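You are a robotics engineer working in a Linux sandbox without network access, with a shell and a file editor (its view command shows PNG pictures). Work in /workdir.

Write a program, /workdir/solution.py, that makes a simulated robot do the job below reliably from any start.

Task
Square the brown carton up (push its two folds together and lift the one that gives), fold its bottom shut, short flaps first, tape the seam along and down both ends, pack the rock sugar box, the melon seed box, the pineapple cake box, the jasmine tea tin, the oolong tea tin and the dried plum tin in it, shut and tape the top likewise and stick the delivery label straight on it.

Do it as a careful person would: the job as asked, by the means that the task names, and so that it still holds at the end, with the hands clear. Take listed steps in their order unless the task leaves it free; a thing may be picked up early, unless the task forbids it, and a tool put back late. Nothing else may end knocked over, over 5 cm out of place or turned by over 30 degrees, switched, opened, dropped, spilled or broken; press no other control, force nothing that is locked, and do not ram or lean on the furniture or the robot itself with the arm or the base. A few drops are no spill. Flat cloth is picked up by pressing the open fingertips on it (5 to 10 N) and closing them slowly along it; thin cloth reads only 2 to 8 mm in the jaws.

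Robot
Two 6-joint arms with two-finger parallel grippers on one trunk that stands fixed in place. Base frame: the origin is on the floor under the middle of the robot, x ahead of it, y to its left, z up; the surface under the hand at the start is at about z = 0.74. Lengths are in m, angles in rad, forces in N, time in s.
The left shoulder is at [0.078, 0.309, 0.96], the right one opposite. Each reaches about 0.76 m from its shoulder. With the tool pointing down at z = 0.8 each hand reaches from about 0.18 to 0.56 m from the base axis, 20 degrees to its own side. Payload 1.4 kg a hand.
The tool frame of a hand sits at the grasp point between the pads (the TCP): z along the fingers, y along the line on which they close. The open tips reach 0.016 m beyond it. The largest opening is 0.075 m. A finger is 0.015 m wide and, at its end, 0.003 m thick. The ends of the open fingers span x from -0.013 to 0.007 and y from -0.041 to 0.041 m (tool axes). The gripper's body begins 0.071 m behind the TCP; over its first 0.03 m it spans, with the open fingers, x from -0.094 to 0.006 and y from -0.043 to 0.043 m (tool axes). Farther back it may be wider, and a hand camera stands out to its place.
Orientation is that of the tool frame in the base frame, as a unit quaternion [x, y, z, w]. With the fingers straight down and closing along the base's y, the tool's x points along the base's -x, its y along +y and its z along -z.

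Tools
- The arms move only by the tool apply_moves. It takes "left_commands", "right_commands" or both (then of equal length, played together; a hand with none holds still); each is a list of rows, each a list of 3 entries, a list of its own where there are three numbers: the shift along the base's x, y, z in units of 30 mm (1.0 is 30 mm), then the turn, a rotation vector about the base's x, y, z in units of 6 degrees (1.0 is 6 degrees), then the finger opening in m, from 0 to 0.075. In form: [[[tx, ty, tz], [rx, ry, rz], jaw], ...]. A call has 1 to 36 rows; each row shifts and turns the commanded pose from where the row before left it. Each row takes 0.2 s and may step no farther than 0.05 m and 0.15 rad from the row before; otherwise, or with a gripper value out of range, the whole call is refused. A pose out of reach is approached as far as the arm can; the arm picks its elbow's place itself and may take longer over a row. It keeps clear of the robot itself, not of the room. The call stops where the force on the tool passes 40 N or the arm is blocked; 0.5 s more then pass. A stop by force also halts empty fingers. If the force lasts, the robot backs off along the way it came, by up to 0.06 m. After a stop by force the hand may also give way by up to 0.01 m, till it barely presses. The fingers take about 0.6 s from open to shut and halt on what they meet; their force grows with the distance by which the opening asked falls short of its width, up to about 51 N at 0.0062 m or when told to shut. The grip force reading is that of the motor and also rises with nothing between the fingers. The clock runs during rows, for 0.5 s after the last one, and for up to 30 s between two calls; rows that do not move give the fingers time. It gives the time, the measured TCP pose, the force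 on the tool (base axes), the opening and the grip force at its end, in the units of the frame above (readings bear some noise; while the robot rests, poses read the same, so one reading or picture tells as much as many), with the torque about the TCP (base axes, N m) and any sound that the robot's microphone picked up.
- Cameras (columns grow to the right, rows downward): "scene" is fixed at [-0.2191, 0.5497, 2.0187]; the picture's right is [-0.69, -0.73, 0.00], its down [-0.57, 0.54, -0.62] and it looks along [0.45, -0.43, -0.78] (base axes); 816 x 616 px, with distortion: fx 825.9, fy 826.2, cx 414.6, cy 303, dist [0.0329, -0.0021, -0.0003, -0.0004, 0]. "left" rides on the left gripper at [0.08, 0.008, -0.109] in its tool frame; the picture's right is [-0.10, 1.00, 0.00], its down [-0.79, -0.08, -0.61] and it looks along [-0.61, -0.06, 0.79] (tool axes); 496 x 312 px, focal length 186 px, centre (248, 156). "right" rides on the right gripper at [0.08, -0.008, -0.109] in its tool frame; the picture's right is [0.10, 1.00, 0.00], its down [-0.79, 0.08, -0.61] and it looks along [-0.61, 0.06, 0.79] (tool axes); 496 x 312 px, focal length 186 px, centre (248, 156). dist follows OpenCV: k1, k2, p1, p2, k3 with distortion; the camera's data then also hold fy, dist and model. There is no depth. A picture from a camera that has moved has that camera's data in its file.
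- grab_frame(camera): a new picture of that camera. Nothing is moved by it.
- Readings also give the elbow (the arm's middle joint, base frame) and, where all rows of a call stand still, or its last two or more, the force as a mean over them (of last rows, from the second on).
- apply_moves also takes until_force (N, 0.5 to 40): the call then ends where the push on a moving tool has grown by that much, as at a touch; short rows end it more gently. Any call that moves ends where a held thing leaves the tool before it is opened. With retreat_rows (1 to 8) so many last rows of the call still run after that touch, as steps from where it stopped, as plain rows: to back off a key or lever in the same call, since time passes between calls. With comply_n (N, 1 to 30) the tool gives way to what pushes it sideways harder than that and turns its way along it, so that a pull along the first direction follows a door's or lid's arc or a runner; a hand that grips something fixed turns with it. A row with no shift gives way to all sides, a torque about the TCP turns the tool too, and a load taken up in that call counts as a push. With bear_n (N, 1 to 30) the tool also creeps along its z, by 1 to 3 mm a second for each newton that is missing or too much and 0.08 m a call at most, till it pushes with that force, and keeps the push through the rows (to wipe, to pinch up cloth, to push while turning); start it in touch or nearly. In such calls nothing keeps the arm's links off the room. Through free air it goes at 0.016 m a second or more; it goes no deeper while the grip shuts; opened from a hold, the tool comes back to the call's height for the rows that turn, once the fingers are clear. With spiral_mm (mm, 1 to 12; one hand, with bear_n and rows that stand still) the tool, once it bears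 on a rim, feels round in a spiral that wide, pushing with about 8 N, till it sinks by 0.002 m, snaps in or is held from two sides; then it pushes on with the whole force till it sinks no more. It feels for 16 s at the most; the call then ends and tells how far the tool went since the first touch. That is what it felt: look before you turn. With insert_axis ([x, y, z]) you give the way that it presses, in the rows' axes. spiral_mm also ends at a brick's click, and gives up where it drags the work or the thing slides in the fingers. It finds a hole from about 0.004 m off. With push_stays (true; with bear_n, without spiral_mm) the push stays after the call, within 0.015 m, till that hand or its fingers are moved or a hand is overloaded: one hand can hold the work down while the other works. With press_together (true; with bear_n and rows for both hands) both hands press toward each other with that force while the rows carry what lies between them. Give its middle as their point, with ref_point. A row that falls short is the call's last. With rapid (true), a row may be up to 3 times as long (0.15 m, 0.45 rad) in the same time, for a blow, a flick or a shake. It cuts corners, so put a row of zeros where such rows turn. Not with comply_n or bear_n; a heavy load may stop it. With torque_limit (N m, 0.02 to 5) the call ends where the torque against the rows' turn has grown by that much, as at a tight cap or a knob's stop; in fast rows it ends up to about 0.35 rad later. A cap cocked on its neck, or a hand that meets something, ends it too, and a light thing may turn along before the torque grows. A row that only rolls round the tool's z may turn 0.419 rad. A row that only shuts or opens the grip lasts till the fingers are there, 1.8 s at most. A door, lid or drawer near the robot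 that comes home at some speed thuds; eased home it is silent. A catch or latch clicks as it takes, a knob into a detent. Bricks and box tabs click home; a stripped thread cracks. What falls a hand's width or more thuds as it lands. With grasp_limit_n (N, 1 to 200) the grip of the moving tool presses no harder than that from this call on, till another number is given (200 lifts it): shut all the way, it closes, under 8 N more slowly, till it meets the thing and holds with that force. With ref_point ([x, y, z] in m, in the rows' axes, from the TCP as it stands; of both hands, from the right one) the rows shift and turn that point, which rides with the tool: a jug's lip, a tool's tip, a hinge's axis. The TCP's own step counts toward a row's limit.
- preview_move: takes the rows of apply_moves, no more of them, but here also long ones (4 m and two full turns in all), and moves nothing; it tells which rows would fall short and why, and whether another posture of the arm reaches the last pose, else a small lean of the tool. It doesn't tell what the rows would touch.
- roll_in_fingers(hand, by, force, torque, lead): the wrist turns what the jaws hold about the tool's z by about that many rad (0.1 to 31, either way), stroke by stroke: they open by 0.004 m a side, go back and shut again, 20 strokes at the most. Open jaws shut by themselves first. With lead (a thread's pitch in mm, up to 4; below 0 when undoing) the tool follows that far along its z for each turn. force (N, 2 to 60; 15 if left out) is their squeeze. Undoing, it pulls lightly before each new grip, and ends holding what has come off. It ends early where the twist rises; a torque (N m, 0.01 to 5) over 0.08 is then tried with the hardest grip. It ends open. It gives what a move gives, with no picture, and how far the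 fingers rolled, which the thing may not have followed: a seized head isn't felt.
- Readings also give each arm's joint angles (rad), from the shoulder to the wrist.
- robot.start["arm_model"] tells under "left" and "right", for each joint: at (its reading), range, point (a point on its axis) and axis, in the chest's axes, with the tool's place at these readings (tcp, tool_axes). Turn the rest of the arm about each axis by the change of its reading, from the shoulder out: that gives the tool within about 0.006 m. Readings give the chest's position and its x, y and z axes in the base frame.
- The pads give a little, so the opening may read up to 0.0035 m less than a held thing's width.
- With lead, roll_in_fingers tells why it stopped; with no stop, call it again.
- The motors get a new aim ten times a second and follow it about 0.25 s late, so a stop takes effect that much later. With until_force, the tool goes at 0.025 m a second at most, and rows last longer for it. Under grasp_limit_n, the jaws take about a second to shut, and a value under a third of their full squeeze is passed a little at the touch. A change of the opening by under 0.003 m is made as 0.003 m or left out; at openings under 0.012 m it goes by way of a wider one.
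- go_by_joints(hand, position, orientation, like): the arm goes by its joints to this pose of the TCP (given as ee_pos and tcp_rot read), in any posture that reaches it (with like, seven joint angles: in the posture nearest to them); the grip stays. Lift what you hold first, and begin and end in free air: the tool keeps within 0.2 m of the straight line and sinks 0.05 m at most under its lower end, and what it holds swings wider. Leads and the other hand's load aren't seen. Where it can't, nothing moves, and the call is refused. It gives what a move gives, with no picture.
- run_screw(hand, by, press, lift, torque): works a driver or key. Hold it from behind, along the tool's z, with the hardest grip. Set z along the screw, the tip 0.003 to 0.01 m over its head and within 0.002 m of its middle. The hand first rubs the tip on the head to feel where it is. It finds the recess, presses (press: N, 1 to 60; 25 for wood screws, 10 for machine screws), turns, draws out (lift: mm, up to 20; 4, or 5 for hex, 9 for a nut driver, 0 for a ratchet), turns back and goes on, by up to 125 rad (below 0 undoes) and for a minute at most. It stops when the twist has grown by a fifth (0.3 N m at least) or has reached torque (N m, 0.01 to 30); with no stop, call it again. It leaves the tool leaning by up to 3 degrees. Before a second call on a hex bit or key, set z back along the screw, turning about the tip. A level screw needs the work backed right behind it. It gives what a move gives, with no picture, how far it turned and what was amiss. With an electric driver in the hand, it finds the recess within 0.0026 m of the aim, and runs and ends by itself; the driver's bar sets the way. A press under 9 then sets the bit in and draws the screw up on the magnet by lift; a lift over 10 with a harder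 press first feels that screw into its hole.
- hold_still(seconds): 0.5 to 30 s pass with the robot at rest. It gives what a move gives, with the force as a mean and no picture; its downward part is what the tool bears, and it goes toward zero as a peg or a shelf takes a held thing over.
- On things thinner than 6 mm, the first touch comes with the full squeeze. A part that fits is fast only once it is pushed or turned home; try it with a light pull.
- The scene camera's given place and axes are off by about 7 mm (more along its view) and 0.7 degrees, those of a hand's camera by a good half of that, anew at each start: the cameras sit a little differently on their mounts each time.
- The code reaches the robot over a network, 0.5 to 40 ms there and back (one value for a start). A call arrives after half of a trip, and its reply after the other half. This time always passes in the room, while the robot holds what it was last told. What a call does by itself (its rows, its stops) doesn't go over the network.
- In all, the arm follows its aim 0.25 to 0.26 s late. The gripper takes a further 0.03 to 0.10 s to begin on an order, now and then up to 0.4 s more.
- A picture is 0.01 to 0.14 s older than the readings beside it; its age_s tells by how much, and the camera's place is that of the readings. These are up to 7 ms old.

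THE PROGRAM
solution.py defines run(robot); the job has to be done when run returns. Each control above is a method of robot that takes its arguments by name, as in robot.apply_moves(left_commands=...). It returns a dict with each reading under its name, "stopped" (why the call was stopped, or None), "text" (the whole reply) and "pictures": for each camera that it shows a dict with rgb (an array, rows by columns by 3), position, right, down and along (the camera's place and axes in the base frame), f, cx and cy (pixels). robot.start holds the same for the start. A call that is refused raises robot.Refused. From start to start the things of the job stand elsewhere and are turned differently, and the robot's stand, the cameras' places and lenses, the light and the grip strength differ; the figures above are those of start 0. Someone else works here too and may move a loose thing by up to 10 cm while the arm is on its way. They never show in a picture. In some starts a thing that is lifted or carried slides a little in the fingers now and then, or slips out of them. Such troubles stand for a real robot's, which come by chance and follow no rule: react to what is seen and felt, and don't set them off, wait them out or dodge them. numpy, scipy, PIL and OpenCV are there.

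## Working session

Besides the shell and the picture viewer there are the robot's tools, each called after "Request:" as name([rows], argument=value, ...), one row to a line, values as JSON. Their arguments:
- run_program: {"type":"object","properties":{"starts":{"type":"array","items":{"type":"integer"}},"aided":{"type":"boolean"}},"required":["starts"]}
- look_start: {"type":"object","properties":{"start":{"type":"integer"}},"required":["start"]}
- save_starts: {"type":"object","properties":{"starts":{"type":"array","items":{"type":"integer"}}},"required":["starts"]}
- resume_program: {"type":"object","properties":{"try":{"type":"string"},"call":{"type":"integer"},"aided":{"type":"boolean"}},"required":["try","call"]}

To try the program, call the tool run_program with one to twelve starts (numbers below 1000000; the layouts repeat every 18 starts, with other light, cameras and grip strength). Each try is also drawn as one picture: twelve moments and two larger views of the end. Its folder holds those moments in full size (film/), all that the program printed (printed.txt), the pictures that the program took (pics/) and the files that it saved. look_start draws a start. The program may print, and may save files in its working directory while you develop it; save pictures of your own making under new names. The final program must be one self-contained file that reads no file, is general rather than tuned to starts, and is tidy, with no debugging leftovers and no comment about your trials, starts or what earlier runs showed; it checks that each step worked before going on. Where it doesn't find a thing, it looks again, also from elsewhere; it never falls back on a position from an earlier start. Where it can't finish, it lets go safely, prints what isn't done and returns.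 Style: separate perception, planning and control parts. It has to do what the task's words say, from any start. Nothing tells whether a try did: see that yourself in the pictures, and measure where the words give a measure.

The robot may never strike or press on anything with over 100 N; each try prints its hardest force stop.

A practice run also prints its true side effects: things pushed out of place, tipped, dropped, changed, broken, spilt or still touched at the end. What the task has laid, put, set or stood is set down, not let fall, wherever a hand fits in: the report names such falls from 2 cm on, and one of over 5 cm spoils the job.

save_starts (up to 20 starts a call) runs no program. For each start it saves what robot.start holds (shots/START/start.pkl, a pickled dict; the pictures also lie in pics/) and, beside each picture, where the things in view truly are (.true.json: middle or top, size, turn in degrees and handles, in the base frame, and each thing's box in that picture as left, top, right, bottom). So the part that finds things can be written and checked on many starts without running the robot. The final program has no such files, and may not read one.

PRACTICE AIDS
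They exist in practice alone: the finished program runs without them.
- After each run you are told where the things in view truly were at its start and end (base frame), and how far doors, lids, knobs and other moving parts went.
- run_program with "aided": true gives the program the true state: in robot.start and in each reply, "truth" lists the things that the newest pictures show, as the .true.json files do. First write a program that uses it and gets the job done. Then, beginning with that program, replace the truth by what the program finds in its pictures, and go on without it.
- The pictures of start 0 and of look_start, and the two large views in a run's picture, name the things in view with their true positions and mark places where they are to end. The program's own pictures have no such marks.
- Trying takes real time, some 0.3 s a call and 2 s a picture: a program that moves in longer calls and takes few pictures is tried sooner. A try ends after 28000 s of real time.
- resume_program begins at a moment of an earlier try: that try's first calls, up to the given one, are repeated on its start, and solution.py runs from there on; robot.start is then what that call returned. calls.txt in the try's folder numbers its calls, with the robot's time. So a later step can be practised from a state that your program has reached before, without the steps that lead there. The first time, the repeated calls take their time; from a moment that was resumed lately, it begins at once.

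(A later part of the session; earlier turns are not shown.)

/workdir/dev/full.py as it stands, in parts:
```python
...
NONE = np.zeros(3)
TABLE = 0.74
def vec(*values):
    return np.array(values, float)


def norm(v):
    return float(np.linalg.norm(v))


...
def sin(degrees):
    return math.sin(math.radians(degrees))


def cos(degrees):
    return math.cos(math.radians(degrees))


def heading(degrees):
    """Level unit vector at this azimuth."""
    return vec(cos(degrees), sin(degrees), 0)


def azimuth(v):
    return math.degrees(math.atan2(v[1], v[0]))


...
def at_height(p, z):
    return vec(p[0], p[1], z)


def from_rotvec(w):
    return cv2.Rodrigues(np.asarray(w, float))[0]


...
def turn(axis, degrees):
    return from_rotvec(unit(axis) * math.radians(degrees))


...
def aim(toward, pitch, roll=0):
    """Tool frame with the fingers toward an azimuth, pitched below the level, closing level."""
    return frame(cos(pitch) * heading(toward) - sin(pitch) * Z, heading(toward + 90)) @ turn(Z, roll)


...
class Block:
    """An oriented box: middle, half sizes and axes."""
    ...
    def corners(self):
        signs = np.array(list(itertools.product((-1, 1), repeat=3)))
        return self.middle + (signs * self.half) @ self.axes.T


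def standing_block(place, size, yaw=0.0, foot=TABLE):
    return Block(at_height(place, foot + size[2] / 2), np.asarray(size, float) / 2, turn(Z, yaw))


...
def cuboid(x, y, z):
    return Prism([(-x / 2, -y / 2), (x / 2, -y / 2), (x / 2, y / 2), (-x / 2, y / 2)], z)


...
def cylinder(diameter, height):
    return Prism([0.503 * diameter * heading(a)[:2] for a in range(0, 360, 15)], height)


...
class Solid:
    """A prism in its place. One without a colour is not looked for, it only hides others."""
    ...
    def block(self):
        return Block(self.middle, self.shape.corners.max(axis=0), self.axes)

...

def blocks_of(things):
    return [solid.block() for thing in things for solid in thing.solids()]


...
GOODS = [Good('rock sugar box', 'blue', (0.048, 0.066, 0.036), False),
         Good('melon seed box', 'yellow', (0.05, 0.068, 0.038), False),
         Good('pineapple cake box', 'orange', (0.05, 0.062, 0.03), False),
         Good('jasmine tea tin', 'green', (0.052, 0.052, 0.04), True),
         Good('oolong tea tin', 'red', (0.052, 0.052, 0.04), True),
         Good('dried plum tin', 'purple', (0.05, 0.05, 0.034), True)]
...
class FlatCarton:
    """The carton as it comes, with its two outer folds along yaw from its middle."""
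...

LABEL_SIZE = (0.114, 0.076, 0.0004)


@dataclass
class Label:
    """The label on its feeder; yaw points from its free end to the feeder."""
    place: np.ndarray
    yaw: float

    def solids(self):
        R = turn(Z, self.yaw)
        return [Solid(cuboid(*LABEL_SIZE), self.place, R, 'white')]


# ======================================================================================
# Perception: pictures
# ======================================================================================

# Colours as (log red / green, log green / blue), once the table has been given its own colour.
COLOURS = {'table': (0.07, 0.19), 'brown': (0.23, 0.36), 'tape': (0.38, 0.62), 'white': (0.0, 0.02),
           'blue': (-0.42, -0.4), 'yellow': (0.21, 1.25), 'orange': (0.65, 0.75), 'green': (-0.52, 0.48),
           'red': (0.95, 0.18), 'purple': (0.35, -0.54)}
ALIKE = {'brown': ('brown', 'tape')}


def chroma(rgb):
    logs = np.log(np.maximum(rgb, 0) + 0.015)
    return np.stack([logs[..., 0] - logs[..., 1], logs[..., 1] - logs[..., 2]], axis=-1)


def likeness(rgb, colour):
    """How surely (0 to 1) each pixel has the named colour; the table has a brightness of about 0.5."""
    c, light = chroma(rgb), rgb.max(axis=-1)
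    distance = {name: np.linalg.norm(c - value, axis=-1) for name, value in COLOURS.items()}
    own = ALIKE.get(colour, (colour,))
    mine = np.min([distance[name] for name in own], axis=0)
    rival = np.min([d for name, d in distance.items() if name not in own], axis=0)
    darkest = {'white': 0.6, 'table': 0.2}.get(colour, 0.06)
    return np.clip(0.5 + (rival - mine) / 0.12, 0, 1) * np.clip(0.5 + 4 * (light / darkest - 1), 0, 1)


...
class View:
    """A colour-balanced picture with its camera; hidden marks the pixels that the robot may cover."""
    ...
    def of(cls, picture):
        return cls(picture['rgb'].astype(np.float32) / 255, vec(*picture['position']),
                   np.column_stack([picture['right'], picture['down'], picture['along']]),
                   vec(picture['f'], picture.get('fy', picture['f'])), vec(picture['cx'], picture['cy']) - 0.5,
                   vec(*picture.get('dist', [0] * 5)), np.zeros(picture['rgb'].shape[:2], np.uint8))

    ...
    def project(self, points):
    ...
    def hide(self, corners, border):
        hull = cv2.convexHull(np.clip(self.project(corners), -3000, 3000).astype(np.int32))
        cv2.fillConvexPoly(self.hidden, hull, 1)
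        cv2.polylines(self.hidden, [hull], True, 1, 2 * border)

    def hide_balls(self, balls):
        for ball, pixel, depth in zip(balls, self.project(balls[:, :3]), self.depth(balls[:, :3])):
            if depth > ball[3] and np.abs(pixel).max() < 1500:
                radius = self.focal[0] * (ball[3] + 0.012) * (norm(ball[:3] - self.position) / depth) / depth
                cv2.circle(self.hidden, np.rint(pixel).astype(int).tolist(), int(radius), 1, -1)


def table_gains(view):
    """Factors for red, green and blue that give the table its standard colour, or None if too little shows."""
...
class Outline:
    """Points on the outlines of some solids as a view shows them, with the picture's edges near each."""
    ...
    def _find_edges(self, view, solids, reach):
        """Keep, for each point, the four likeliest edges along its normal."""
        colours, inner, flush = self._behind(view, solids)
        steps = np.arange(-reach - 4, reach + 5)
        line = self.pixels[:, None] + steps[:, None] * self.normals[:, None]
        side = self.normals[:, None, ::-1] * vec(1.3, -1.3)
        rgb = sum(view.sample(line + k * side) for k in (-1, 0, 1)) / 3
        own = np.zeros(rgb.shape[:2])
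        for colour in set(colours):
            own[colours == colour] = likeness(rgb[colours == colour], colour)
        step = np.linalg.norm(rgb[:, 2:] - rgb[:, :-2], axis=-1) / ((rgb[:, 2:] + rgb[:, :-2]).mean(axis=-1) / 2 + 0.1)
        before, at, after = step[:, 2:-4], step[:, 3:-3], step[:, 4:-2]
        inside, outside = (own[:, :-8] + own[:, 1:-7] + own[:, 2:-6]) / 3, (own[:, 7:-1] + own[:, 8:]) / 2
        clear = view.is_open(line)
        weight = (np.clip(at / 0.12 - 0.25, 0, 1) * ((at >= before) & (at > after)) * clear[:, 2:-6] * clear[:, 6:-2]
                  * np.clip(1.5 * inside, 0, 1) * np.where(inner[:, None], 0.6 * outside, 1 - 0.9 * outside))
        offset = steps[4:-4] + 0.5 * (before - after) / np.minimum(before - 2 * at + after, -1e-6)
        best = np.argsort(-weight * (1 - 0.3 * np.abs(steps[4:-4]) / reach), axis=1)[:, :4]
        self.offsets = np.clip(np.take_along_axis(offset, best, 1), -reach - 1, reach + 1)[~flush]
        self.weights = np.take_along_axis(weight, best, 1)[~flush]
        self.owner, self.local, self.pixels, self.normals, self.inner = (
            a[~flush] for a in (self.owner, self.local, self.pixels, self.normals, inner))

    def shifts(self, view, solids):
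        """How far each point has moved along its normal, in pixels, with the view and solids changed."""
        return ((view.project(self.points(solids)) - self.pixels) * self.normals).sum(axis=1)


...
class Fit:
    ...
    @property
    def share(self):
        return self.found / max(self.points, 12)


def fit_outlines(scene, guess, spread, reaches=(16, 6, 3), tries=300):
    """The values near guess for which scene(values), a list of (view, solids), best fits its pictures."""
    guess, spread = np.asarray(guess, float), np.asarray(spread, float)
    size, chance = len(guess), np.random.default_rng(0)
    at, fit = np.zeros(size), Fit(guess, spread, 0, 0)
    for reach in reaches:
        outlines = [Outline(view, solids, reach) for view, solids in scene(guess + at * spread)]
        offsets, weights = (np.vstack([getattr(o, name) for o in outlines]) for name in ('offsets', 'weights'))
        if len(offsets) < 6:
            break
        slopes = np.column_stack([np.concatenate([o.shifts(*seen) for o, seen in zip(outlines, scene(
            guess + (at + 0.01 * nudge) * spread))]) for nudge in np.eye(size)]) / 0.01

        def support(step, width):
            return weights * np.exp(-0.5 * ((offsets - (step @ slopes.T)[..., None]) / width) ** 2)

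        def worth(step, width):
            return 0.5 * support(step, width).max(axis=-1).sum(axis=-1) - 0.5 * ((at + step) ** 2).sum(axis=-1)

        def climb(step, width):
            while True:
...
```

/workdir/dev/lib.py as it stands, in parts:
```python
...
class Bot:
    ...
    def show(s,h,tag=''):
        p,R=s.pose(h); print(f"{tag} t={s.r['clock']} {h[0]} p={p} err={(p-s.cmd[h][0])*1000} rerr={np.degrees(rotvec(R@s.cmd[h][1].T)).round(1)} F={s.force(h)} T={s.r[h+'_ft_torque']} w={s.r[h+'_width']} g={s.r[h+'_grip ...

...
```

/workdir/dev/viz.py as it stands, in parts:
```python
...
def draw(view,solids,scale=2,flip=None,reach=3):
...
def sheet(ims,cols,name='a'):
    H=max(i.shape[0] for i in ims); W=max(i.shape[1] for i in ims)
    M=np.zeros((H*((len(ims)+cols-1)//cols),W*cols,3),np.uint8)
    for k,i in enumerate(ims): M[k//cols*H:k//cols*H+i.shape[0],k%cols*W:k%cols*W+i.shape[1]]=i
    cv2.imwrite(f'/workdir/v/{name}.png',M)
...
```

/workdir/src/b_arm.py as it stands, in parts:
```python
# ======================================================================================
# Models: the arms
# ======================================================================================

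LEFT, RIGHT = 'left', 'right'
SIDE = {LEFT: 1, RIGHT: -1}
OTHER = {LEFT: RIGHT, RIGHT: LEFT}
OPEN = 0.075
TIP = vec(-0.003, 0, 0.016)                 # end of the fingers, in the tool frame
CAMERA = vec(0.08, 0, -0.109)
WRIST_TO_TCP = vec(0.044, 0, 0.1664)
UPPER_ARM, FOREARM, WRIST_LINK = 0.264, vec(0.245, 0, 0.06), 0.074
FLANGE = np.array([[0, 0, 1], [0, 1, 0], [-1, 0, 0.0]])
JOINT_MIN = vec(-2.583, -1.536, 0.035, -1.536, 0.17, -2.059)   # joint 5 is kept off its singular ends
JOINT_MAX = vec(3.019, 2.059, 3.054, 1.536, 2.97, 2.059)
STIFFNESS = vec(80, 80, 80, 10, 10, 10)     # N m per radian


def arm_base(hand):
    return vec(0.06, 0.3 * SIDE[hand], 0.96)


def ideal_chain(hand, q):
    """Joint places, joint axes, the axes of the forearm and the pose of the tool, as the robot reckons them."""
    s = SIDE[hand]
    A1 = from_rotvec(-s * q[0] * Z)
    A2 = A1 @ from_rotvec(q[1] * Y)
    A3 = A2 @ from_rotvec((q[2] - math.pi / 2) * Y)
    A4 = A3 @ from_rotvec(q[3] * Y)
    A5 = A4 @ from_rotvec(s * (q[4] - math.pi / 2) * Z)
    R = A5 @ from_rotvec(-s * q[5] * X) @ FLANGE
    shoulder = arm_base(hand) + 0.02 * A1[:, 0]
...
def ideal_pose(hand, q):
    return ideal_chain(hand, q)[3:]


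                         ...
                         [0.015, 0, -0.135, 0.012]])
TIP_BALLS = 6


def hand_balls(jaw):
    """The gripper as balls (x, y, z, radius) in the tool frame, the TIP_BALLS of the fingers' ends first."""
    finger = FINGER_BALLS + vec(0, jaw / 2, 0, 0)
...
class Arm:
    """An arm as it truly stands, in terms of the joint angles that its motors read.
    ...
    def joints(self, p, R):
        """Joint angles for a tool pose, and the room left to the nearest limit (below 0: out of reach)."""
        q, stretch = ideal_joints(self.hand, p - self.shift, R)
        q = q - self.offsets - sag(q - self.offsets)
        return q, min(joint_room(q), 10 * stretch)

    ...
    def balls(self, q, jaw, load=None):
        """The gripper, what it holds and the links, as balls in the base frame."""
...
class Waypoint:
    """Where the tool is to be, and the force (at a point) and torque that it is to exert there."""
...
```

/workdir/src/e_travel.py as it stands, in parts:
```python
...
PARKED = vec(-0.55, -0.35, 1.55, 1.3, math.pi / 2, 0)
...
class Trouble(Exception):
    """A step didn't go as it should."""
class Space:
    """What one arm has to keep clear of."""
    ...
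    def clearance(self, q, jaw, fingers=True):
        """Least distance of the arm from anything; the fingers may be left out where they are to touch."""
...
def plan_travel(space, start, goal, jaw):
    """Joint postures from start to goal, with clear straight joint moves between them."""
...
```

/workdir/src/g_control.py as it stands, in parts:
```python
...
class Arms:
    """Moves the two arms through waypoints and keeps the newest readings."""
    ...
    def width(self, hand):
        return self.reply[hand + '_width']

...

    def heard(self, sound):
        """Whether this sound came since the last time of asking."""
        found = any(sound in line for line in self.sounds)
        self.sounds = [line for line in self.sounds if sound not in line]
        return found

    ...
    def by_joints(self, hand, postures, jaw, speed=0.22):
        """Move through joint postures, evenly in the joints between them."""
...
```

View /workdir/v/a.png

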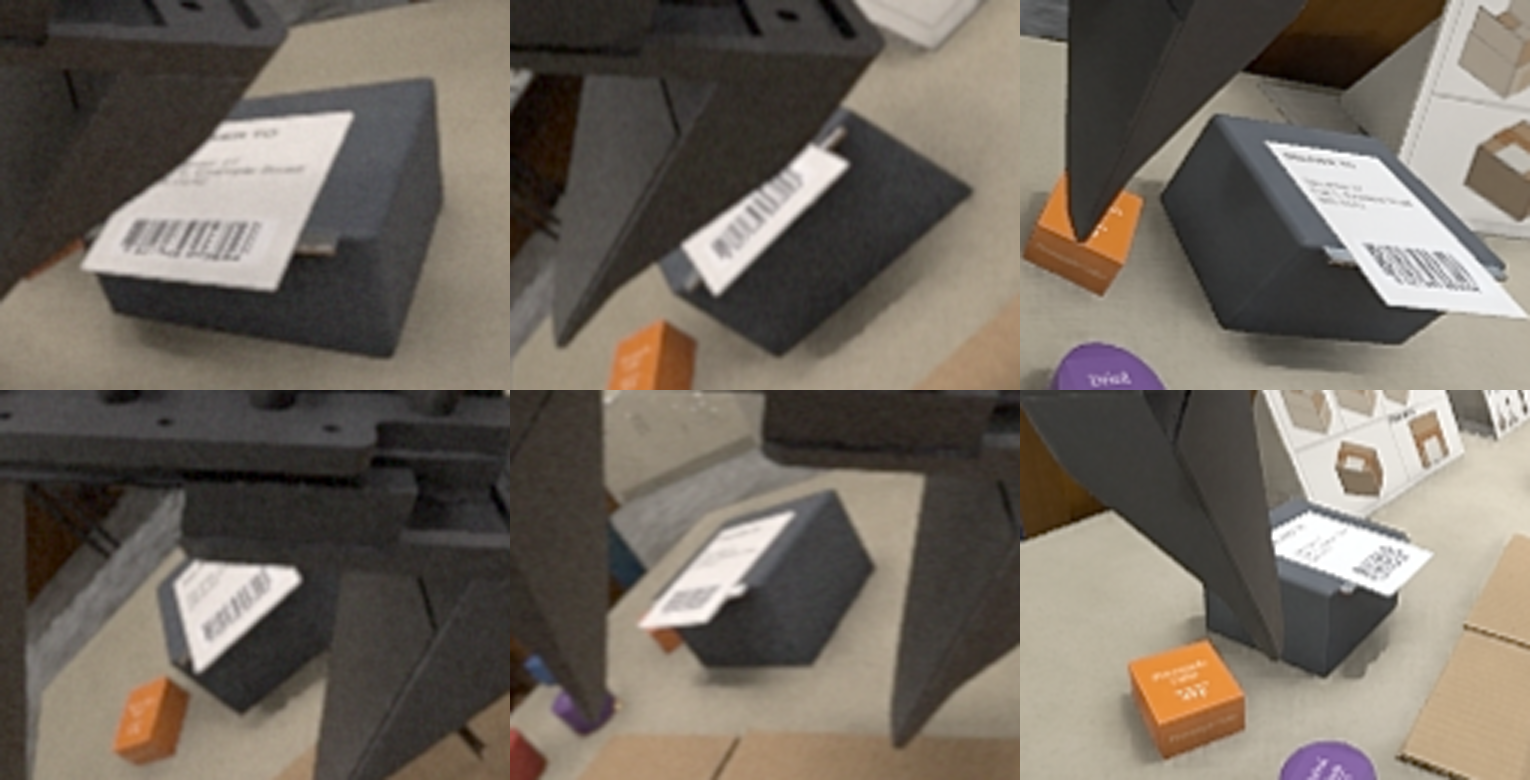

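```bash
cd /workdir; python3 - <<'E'
s=open('src/c_things.py').read()
a=s.index('LABEL_SIZE =')
s=s[:a]+'''LABEL_SIZE = (0.114, 0.076, 0.0004)
LABEL_LEVEL, LABEL_OVERHANG = TABLE + 0.075, 0.035


@dataclass
class Feeder:
    """The label feeder; place is under the label's middle, and yaw points away from its free end."""
    place: np.ndarray
    yaw: float
    loaded: bool = True

    def free_end(self):
        return at_height(self.place, LABEL_LEVEL) - LABEL_SIZE[0] / 2 * heading(self.yaw)

    def solids(self):
        R = turn(Z, self.yaw)
        body = Solid(cuboid(0.115, 0.116, 0.073), self.place + R @ vec(0.04, 0, 0.0365), R, 'dark')
        return [body] + [Solid(cuboid(*LABEL_SIZE), at_height(self.place, LABEL_LEVEL), R, 'white')] * self.loaded


GUN_LEVEL = 0.029                           # half its thickness
GUN_ROLL, GUN_ROLLER = vec(0.038, 0.0085, 0), vec(0.1425, -0.0515, 0)
GUN_HANDLE = vec(-0.087, -0.017, 0)


@dataclass
class Gun:
    """The tape gun, lying on its side, with its head toward yaw."""
    place: np.ndarray
    yaw: float

    def pose(self):
        return self.place + GUN_LEVEL * Z, turn(Z, self.yaw)

    def solids(self):
        p, R = self.pose()
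        parts = [(cylinder(0.108, 0.048), GUN_ROLL, 'brown'), (cylinder(0.07, 0.004), GUN_ROLL + 0.025 * Z, 'red'),
                 (cuboid(0.13, 0.024, 0.032), GUN_HANDLE, 'red'), (cylinder(0.022, 0.052), GUN_ROLLER, 'dark'),
                 (cuboid(0.06, 0.04, 0.058), vec(0.11, -0.03, 0), None)]
        return [Solid(shape, p + R @ middle, R, colour) for shape, middle, colour in parts]


'''
s=s.replace('''def blocks_of(things):
    return [solid.block() for thing in things for solid in thing.solids()]''','''def solids_of(things):
    return [solid for thing in things for solid in thing.solids()]


def blocks_of(things):
    return [solid.block() for solid in solids_of(things)]''')
open('src/c_things.py','w').write(s)

s=open('src/d_vision.py').read()
s=s.replace('''    c, light = chroma(rgb), rgb.max(axis=-1)
''','''    c, light = chroma(rgb), rgb.max(axis=-1)
    if colour == 'dark':
        return np.clip((0.36 - light) / 0.1, 0, 1) * np.clip((0.3 - np.linalg.norm(c - COLOURS['dark'], axis=-1)) / 0.1, 0, 1)
''').replace("for name, value in COLOURS.items()}","for name, value in COLOURS.items() if name != 'dark'}").replace("'purple': (0.35, -0.54)}","'purple': (0.35, -0.54), 'dark': (-0.03, -0.1)}")
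s=s.replace('''        best = np.argsort(''','''        offset += EDGE_BIAS * np.where(colours == 'white', -1, 1)[:, None]
        best = np.argsort(''').replace("ALIKE = {","EDGE_BIAS = 0.5     # pixels by which the brighter side of an edge seems to spread\nALIKE = {")
s=s.replace('''def fit_outlines(scene, guess, spread, reaches=(16, 6, 3), tries=300):
    """The values near guess for which scene(values), a list of (view, solids), best fits its pictures."""''','''def fit_outlines(scene, guess, spread, reaches=(16, 6, 3), tries=300, matched=None):
    """The values near guess for which scene(values), a list of (view, solids), best fits its pictures.

    Outlines that have been matched to their edges already may be given for the first round.
    """''')
s=s.replace('''        outlines = [Outline(view, solids, reach) for view, solids in scene(guess + at * spread)]
        offsets, weights = (np.vstack([getattr(o, name) for o in outlines]) for name in ('offsets', 'weights'))
        if len(offsets) < 6:
            break
        slopes = np.column_stack([np.concatenate([o.shifts(*seen) for o, seen in zip(outlines, scene(
            guess + (at + 0.01 * nudge) * spread))]) for nudge in np.eye(size)]) / 0.01
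''','''        outlines = matched or [Outline(view, solids, reach) for view, solids in scene(guess + at * spread)]
        matched = None
        offsets, weights = (np.vstack([getattr(o, name) for o in outlines]) for name in ('offsets', 'weights'))
        if len(offsets) < 6:
            break
        shifts = np.column_stack([np.concatenate([o.shifts(*seen) for o, seen in zip(outlines, scene(
            guess + (at + 0.01 * nudge) * spread))]) for nudge in np.eye(size, size + 1, 1).T])
        offsets, slopes = offsets - shifts[:, :1], (shifts[:, 1:] - shifts[:, :1]) / 0.01
''')
s=s.replace('''    def hide_balls(self, balls):''','''    def hide_own_hand(self, p, R, jaw):
        for side in (1, -1):
            self.hide(p + (FINGER_CORNERS + jaw / 2 * Y) * vec(1, side, 1) @ R.T, 6)
        palm = Block(vec(-0.044, 0, -0.078), vec(0.051, max(0.045, jaw / 2 + 0.025), 0.02), np.eye(3))
        self.hide(p + palm.corners() @ R.T, 6)

    def hide_balls(self, balls):''')
open('src/d_vision.py','w').write(s)
s=open('src/b_arm.py').read()
s=s.replace("TIP_BALLS = 6\n","""TIP_BALLS = 6
FINGER_CORNERS = np.array([[x, y, 0.016] for x in (-0.013, 0.007) for y in (0, 0.003)]
                          + [[0.007, 0, -0.07], [0.007, 0.025, -0.07], [0.007, 0.025, -0.05], [-0.065, 0, -0.035],
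                             [-0.065, 0.02, -0.05]])
""")
open('src/b_arm.py','w').write(s)
E
cat > src/d_wfind.py <<'E'
# ======================================================================================
# Perception: finding things
# ======================================================================================

SCENE = 'scene'
SURE = 0.45         # share of an outline that has to lie on edges of the pictures


def placed(thing, values):
    return replace(thing, place=vec(values[0], values[1], thing.place[2]), yaw=values[2])


def hiding(things):
    return [replace(solid, colour=None) for solid in solids_of(things)]


def refine(thing, views, others=(), shift=0.012, spin=8.0):
    """The thing in the place nearby where its outline fits best, and the fit."""
    cover = hiding(others)

    def scene(values):
        solids = placed(thing, values).solids() + cover
        return [(view, solids) for view in views]

    reach = max(view.focal[0] * 2 * shift / norm(thing.place - view.position) for view in views)
    fit = fit_outlines(scene, [*thing.place[:2], thing.yaw], [shift, shift, spin], (int(np.clip(reach, 7, 24)), 5, 3))
    return placed(thing, fit.values), fit


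def colour_spots(thing):
    """Points spread over the solids of a thing, about its place and yaw, by colour."""
    spots = {}
    for solid in placed(thing, NONE).solids():
        if solid.colour:
            half = solid.shape.corners.max(axis=0) * (0.75 if len(solid.shape.corners) > 8 else 0.92)
            steps = [np.linspace(-h, h, min(6, max(2, round(h / 0.012)))) if h > 0.006 else [h] for h in half]
            steps[2] = steps[2][-1:] if solid.axes[2, 2] > 0.9 else steps[2]
            spots.setdefault(solid.colour, []).extend(solid.middle + solid.axes @ p for p in itertools.product(*steps))
    return {colour: np.array(points[::1 + len(points) // 60]) for colour, points in spots.items()}


def likely_places(thing, views, low, high, yaws, step):
    """The places (x, y, yaw) where the pictures show most of the colours of a thing, best first."""
    grid = np.array(list(itertools.product(np.arange(low[0], high[0], step), np.arange(low[1], high[1], step), [0])))
    scores = np.zeros((len(yaws), len(grid)))
    for colour, spots in colour_spots(thing).items():
        for view in views:
            shown = np.pad((likeness(view.rgb, colour) - 0.4) * (view.hidden == 0), 1)
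            for i, yaw in enumerate(yaws):
                points = (grid[:, None] + spots @ turn(Z, yaw).T).reshape(-1, 3)
                column, row = np.clip(view.project(points) + 1.5, 0, vec(*shown.shape[::-1]) - 1).astype(int).T
                scores[i] += shown[row, column].reshape(len(grid), -1).mean(axis=1)
    while scores.max() > 0.05:
        i, k = np.unravel_index(scores.argmax(), scores.shape)
        yield vec(grid[k, 0], grid[k, 1], yaws[i])
        scores[:, np.linalg.norm(grid - grid[k], axis=1) < 0.045] = 0


def search(thing, views, low, high, yaws, others=(), step=0.012):
    """Look for a thing anywhere between two corners; None if it isn't seen."""
    thing = replace(thing, place=TABLE * Z)
    spins = (-45, 0, 45, 90) if isinstance(thing, Good) and not thing.is_round else (0,)
    found = []
    for values in itertools.islice(likely_places(thing, views[:3], low, high, yaws, step), 3):
        found += [refine(placed(thing, values + spin * Z), views, others, 0.012, 12) for spin in spins]
    found = [(candidate, fit) for candidate, fit in found if fit.share > SURE and not any(
        block.distance(candidate.place + 0.015 * Z) < 0.005 for block in blocks_of(others))]
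    return max(found, key=lambda pair: pair[1].found * pair[1].share)[0] if found else None


def find_on_table(views, known):
    """Add to the known things, by name, those that the views show."""
    wanted = [('carton', FlatCarton(NONE, 0), (0.2, -0.55), (0.7, 0.15), np.arange(-150, -29, 6), 0.02),
              ('gun', Gun(NONE, 0), (0.25, -0.85), (0.75, -0.25), np.arange(-180, 180, 12), 0.016),
              ('feeder', Feeder(NONE, 0), (0.4, -0.45), (0.9, 0.3), np.arange(-60, 61, 12), 0.014)]
    wanted += [(good.name, good, (0.15, -0.3), (0.9, 0.55), [0], 0.01) for good in GOODS]
    known = dict(known)
    for name, thing, low, high, yaws, step in wanted:
        thing = known.get(name) or search(thing, views, low, high, yaws, list(known.values()), step)
        if thing is not None:
            known[name] = thing
    return known


# ======================================================================================
# Perception: calibration
# ======================================================================================

@dataclass
class Shot:
    """A picture with its camera as given, and the joint readings of the arm that carries it."""
    camera: str
    view: View
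    joints: np.ndarray = None


class Calibration:
    """How the arms and the cameras truly stand: nine errors for each arm, then six for each camera."""
    SPREAD = np.concatenate([[0.015, 0.015, 0.015, 0.05, 0.04, 0.04, 0.004, 0.004, 0.004]] * 2
                            + [[0.004] * 3 + [0.005] * 3] * 2 + [[0.007, 0.007, 0.012] + [0.012] * 3])

    def __init__(self, values=np.zeros(len(SPREAD))):
        self.values = values
        self.arm = {LEFT: Arm(LEFT, values[:9]), RIGHT: Arm(RIGHT, values[9:18])}
        self.mount = dict(zip((LEFT, RIGHT, SCENE), values[18:].reshape(3, 6)))

    def view(self, shot):
        view, error = shot.view, self.mount[shot.camera]
        position, axes = view.position + view.axes @ error[:3], view.axes @ from_rotvec(error[3:])
        if shot.camera != SCENE:
            (p0, R0), (p, R) = ideal_pose(shot.camera, shot.joints), self.arm[shot.camera].pose(shot.joints)
            position, axes = p + R @ R0.T @ (position - p0), R @ R0.T @ axes
        return replace(view, position=position, axes=axes)


def match_freely(view, solids, pivot):
    """The outline of solids, matched to a picture whose camera may be well off; None if there is no match."""
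    def scene(values):
        E = from_rotvec(values[3:])
        return [(replace(view, position=pivot + values[:3] + E @ (view.position - pivot), axes=E @ view.axes), solids)]

    fit = fit_outlines(scene, np.zeros(6), [0.018] * 3 + [0.05] * 3, (32, 10, 4), 1500)
    return Outline(*scene(fit.values)[0], 3) if fit.share > 0.5 and fit.found > 25 else None


def calibrate(shots, things):
    """Fit the errors of the arms and cameras, and the places of the things, to all the pictures at once.

    Returns the calibration, the things and how many pictures of each camera agreed.
    """
    given, size = Calibration(), len(Calibration.SPREAD)
    solids = solids_of(things.values())
    matches = [(shot, Outline(shot.view, solids, 3) if shot.camera == SCENE else
                match_freely(given.view(shot), solids, ideal_pose(shot.camera, shot.joints)[0])) for shot in shots]
    matches = [(shot, outline) for shot, outline in matches if outline is not None]

    def unpack(values):
        return Calibration(values[:size]), {name: placed(thing, pose) for (name, thing), pose
                                            in zip(things.items(), values[size:].reshape(-1, 3))}

    def scene_of(chosen):
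        def scene(values):
            calibration, moved = unpack(values)
            solids = solids_of(moved.values())
            return [(calibration.view(shot), solids) for shot in chosen]
        return scene

    guess = np.concatenate([np.zeros(size)] + [[*thing.place[:2], thing.yaw] for thing in things.values()])
    spread = np.concatenate([Calibration.SPREAD] + [[0.03, 0.03, 10]] * len(things))
    used, outlines = zip(*matches)
    fit = fit_outlines(scene_of(used), guess, spread, (40, 6, 3, 3), 0, outlines)
    agreed = dict.fromkeys((LEFT, RIGHT, SCENE), 0)
    for shot, (view, solids) in zip(shots, scene_of(shots)(fit.values)):
        agreed[shot.camera] += Outline(view, solids, 3).share() > 0.45
    return *unpack(fit.values), agreed


E
python3 - <<'E'
s=open('/workdir/src/d_vision.py').read()
s=s.replace('''    def shifts(self, view, solids):''','''    def share(self):
        """How much of it lies on edges of the picture."""
        return (self.weights * np.exp(-0.5 * (self.offsets / 1.2) ** 2)).max(axis=1).sum() / max(len(self.pixels), 12)

    def shifts(self, view, solids):''')
open('/workdir/src/d_vision.py','w').write(s)
s=open('/workdir/src/g_control.py').read()
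s+='''class Eyes:
    """Takes pictures, balances their colours and marks where the robot stands in them."""

    def __init__(self, arms):
        self.arms = arms
        self.calibration = Calibration()
        self.gains = {camera: [] for camera in (LEFT, RIGHT, SCENE)}

    def adopt(self, calibration):
        self.calibration, self.arms.arm = calibration, calibration.arm

    def shoot(self, camera):
        arms = self.arms
        shot = Shot(camera, View.of(arms.picture(camera)), None if camera == SCENE else arms.joints(camera))
        view = self.calibration.view(shot)
        for hand in SIDE:
            if hand == camera:
                view.hide_own_hand(*arms.pose(hand), arms.width(hand))
            else:
                view.hide_balls(arms.balls(hand))
        gains = table_gains(view)
        if gains is not None and len(self.gains[camera]) < 9:
            self.gains[camera].append(gains)
        if self.gains[camera]:
            view.rgb *= np.median(self.gains[camera], axis=0)
        return shot

    def look(self, camera):
        return self.calibration.view(self.shoot(camera))


'''
s=s.replace('''    def heard(self, sound):''','''    def picture(self, camera):
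        reply = self.robot.grab_frame(camera=camera)
        self.reply = {**self.reply, **reply}
        return reply['pictures'][camera]

    def heard(self, sound):''')
open('/workdir/src/g_control.py','w').write(s)
s=open('/workdir/src/e_travel.py').read()
s+='''# ======================================================================================
# Planning: viewpoints
# ======================================================================================

SIGHT = vec(-sin(20), 0, cos(20))       # a line of sight of a hand's camera that passes clear of the fingers


def viewpoints(space, target, distances, pitches, rolls=(0,), step=30):
    """Comfortable postures from which the hand's camera looks at a target."""
    ahead = azimuth(target - arm_base(space.arm.hand))
    for distance, pitch, roll, swing in itertools.product(distances, pitches, rolls, range(-90, 91, step)):
        R = aim(ahead + swing, pitch, roll)
        q, room = space.arm.joints(target - R @ (distance * SIGHT + CAMERA), R)
        if room > 0.12 and space.clearance(q, OPEN) > 0.025:
            yield q


def varied_viewpoints(space, targets):
    """A posture for each target, as unlike each other as can be."""
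    chosen = []
    for target in targets:
        options = list(viewpoints(space, target, (0.28, 0.36, 0.45), (15, 35, 55, 75, 95), (-90, -45, 0, 45, 90)))
        if options:
            def novelty(q):
                far = norm(space.arm.pose(q)[0] - target)
                return min([norm((q - other) * vec(2, 1, 1, 1, 1, 0.7)) for other in chosen] + [2.0]) - 4 * far
            chosen.append(max(options, key=novelty))
    return chosen


'''
open('/workdir/src/e_travel.py','w').write(s)
E
cat dev/build.py; python3 dev/build.py; cat > dev/h.py <<'E'
"""experiment harness on top of full.py"""
import sys,pickle,time
sys.path.insert(0,'/workdir/dev')
from full import *
import full
np.set_printoptions(precision=3,suppress=True,linewidth=170)
class Rec:
    def __init__(s,robot,n=0,truth=None):
        s._r=robot; s.n=n; s.start=robot.start; s.Refused=robot.Refused; s.T=truth or {}; s._note(robot.start)
    def _note(s,r):
        for t in r.get('truth',[]): s.T[t['name']]=t
    def __getattr__(s,k):
        f=getattr(s._r,k)
        def g(**a):
            s.n+=1; r=f(**a); s._note(r); return r
        return g
def state(a,names='FBF BBF LBF RBF LW'):
    t=a.robot.T; s=''
    for k,v in t.items():
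        if k.startswith('brown carton ') and 'now' in v:
            n=''.join(w[0] for w in k.split()[2:]).upper()
            if n in names.split(): s+=f" {n}={v['now']:.0f}"
    c=t['brown carton']; return f"{c['centre']} yaw {c['yaw']} tilt {c['tilt']}{s}"
def save(a,name,**v):
    d=dict(n=a.robot.n,T=a.robot.T,command=a.command,load=a.load,arm=a.arm,v=v)
    pickle.dump(d,open(name+'.pkl','wb')); print('CHECKPOINT',name,'call',a.robot.n)
def load(robot,path):
    d=pickle.load(open('/workdir/runs/'+path+'.pkl','rb')); a=Arms(Rec(robot,d['n'],d['T'])); a.command=d['command']; a.load=d['load']; a.arm=d.get('arm',a.arm)
    return a,type('V',(),d['v'])
def space(a,hand,blocks=()): return Space(a.arm[hand],blocks,a.balls(OTHER[hand]),a.load[hand])
def travel(a,hand,w,blocks=()):
    q1,room=a.arm[hand].joints(w.p,w.R)
    if room<0: raise Trouble(f'unreachable {q1}')
    a.by_joints(hand,plan_travel(space(a,hand,blocks),a.joints(hand),q1,w.jaw),w.jaw)
def park(a,hand,blocks=(),jaw=OPEN): travel(a,hand,Waypoint(*a.arm[hand].pose(PARKED),jaw),blocks)
def grab(a,c): return a.picture(c)
def things(a):
    return [standing_block(t['centre'],t['size'],t['yaw']) for k,t in a.robot.T.items() if k.endswith((' box',' tin'))]
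E
cat > solution.py <<'E'
import sys; sys.path.insert(0,'/workdir/dev')
from h import *
def run(robot):
    a=Arms(Rec(robot)); eyes=Eyes(a)
    keep=[standing_block(vec(0.5,-0.1),(0.9,1.4,0.09)),standing_block(vec(0.95,-0.1),(0.5,1.4,0.35))]
    for h in SIDE: park(a,h,keep)
    shots=[eyes.shoot(SCENE)]; t0=time.process_time()
    known=find_on_table([shots[0].view],{}); print(list(known),time.process_time()-t0)
    goods=np.mean([known[g.name].place for g in GOODS if g.name in known],axis=0); c=known['carton']
    gun=known['gun'].place if 'gun' in known else c.place+vec(0.05,-0.33,0)
    mid=(goods+c.place)/2; fd=known['feeder'].place if 'feeder' in known else mid
    T={LEFT:[goods,mid,goods,(goods+fd)/2,mid,goods,mid],RIGHT:[gun,(gun+c.place)/2,gun,mid,(fd+c.place)/2,mid,goods]}
    for h in SIDE:
        for q in varied_viewpoints(space(a,h,keep),T[h]):
            travel(a,h,Waypoint(*a.arm[h].pose(q),OPEN),keep); shots.append(eyes.shoot(h))
        park(a,h,keep)
    pickle.dump((shots,known,a.robot.T),open('cal.pkl','wb'))
E
cat > /tmp/t.py <<'E'
import sys,json; sys.path.insert(0,'/workdir/dev')
from h import *
from viz import sheet,draw
ims=[]
for s in range(18):
    d=pickle.load(open(f'/workdir/shots/{s}/start.pkl','rb')); v=View.of(d['pictures']['scene'])
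    for h in SIDE: v.hide_balls(Arm(h).balls(np.delete(vec(*d[h+'_joint angles']),2),OPEN))
    v.rgb*=table_gains(v); t0=time.process_time(); k=find_on_table([v],{})
    T={t['name']:t for t in json.load(open(f'/workdir/shots/{s}/pics/000_scene.true.json'))['things']}
    print(s,round(time.process_time()-t0,1),'missing',[n for n in ['carton','gun','feeder']+[g.name for g in GOODS] if n not in k],[int(1e3*norm(k[g.name].place[:2]-T[g.name]['centre'][:2])) for g in GOODS if g.name in k and g.name in T])
    if s in (0,3,7,10,13,16):
        im=draw(v,solids_of(k.values()),2); c=(v.project(vec(0.5,-0.2,TABLE))[0]*2); ims.append(cv2.getRectSubPix(im,(800,620),tuple(c)))
sheet(ims,3)
E
sed -i '/^def true_things/,$d' dev/viz.py; python3 /tmp/t.py
```

```text
import glob,sys
s=''.join(open(f).read() for f in sorted(glob.glob('/workdir/src/*.py'))).rstrip()+'\n'
open('/workdir/dev/full.py','w').write(s)
if 'final' in sys.argv: open('/workdir/solution.py','w').write(s)
0 2.1 missing ['gun', 'melon seed box', 'pineapple cake box', 'jasmine tea tin'] [5, 4, 4]
1 2.0 missing ['gun', 'melon seed box', 'jasmine tea tin', 'dried plum tin'] [12, 12, 11]
2 2.0 missing ['gun', 'pineapple cake box', 'dried plum tin'] [12, 13, 10, 11]
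3 1.9 missing ['gun', 'oolong tea tin'] [7, 7, 5, 12, 8]
4 1.9 missing [] [4, 4, 3, 3, 2, 3]
5 1.9 missing ['gun', 'rock sugar box', 'melon seed box'] [4, 5, 6, 5]
6 1.9 missing [] [25, 26, 24, 25, 26, 26]
7 1.9 missing ['gun'] [22, 20, 23, 22, 23, 21]
8 1.7 missing ['gun', 'melon seed box', 'pineapple cake box'] [16, 16, 14, 13]
9 1.8 missing ['gun', 'melon seed box'] [7, 7, 8, 10, 8]
10 1.9 missing ['gun', 'melon seed box', 'pineapple cake box', 'oolong tea tin', 'dried plum tin'] [17, 11]
11 2.0 missing ['gun', 'rock sugar box', 'melon seed box', 'pineapple cake box', 'jasmine tea tin', 'dried plum tin'] [12]
12 1.9 missing ['gun'] [0, 2, 2, 2, 3, 2]
13 1.9 missing ['gun', 'rock sugar box'] [8, 8, 9, 9, 10]
14 1.9 missing ['gun', 'melon seed box', 'jasmine tea tin', 'oolong tea tin', 'dried plum tin'] [19, 21]
15 2.1 missing ['gun', 'pineapple cake box', 'oolong tea tin', 'dried plum tin'] [30, 28, 28]
16 2.0 missing ['gun', 'pineapple cake box'] [22, 20, 20, 20, 24]
17 1.8 missing ['gun', 'melon seed box', 'pineapple cake box', 'oolong tea tin', 'dried plum tin'] [22, 23]
```

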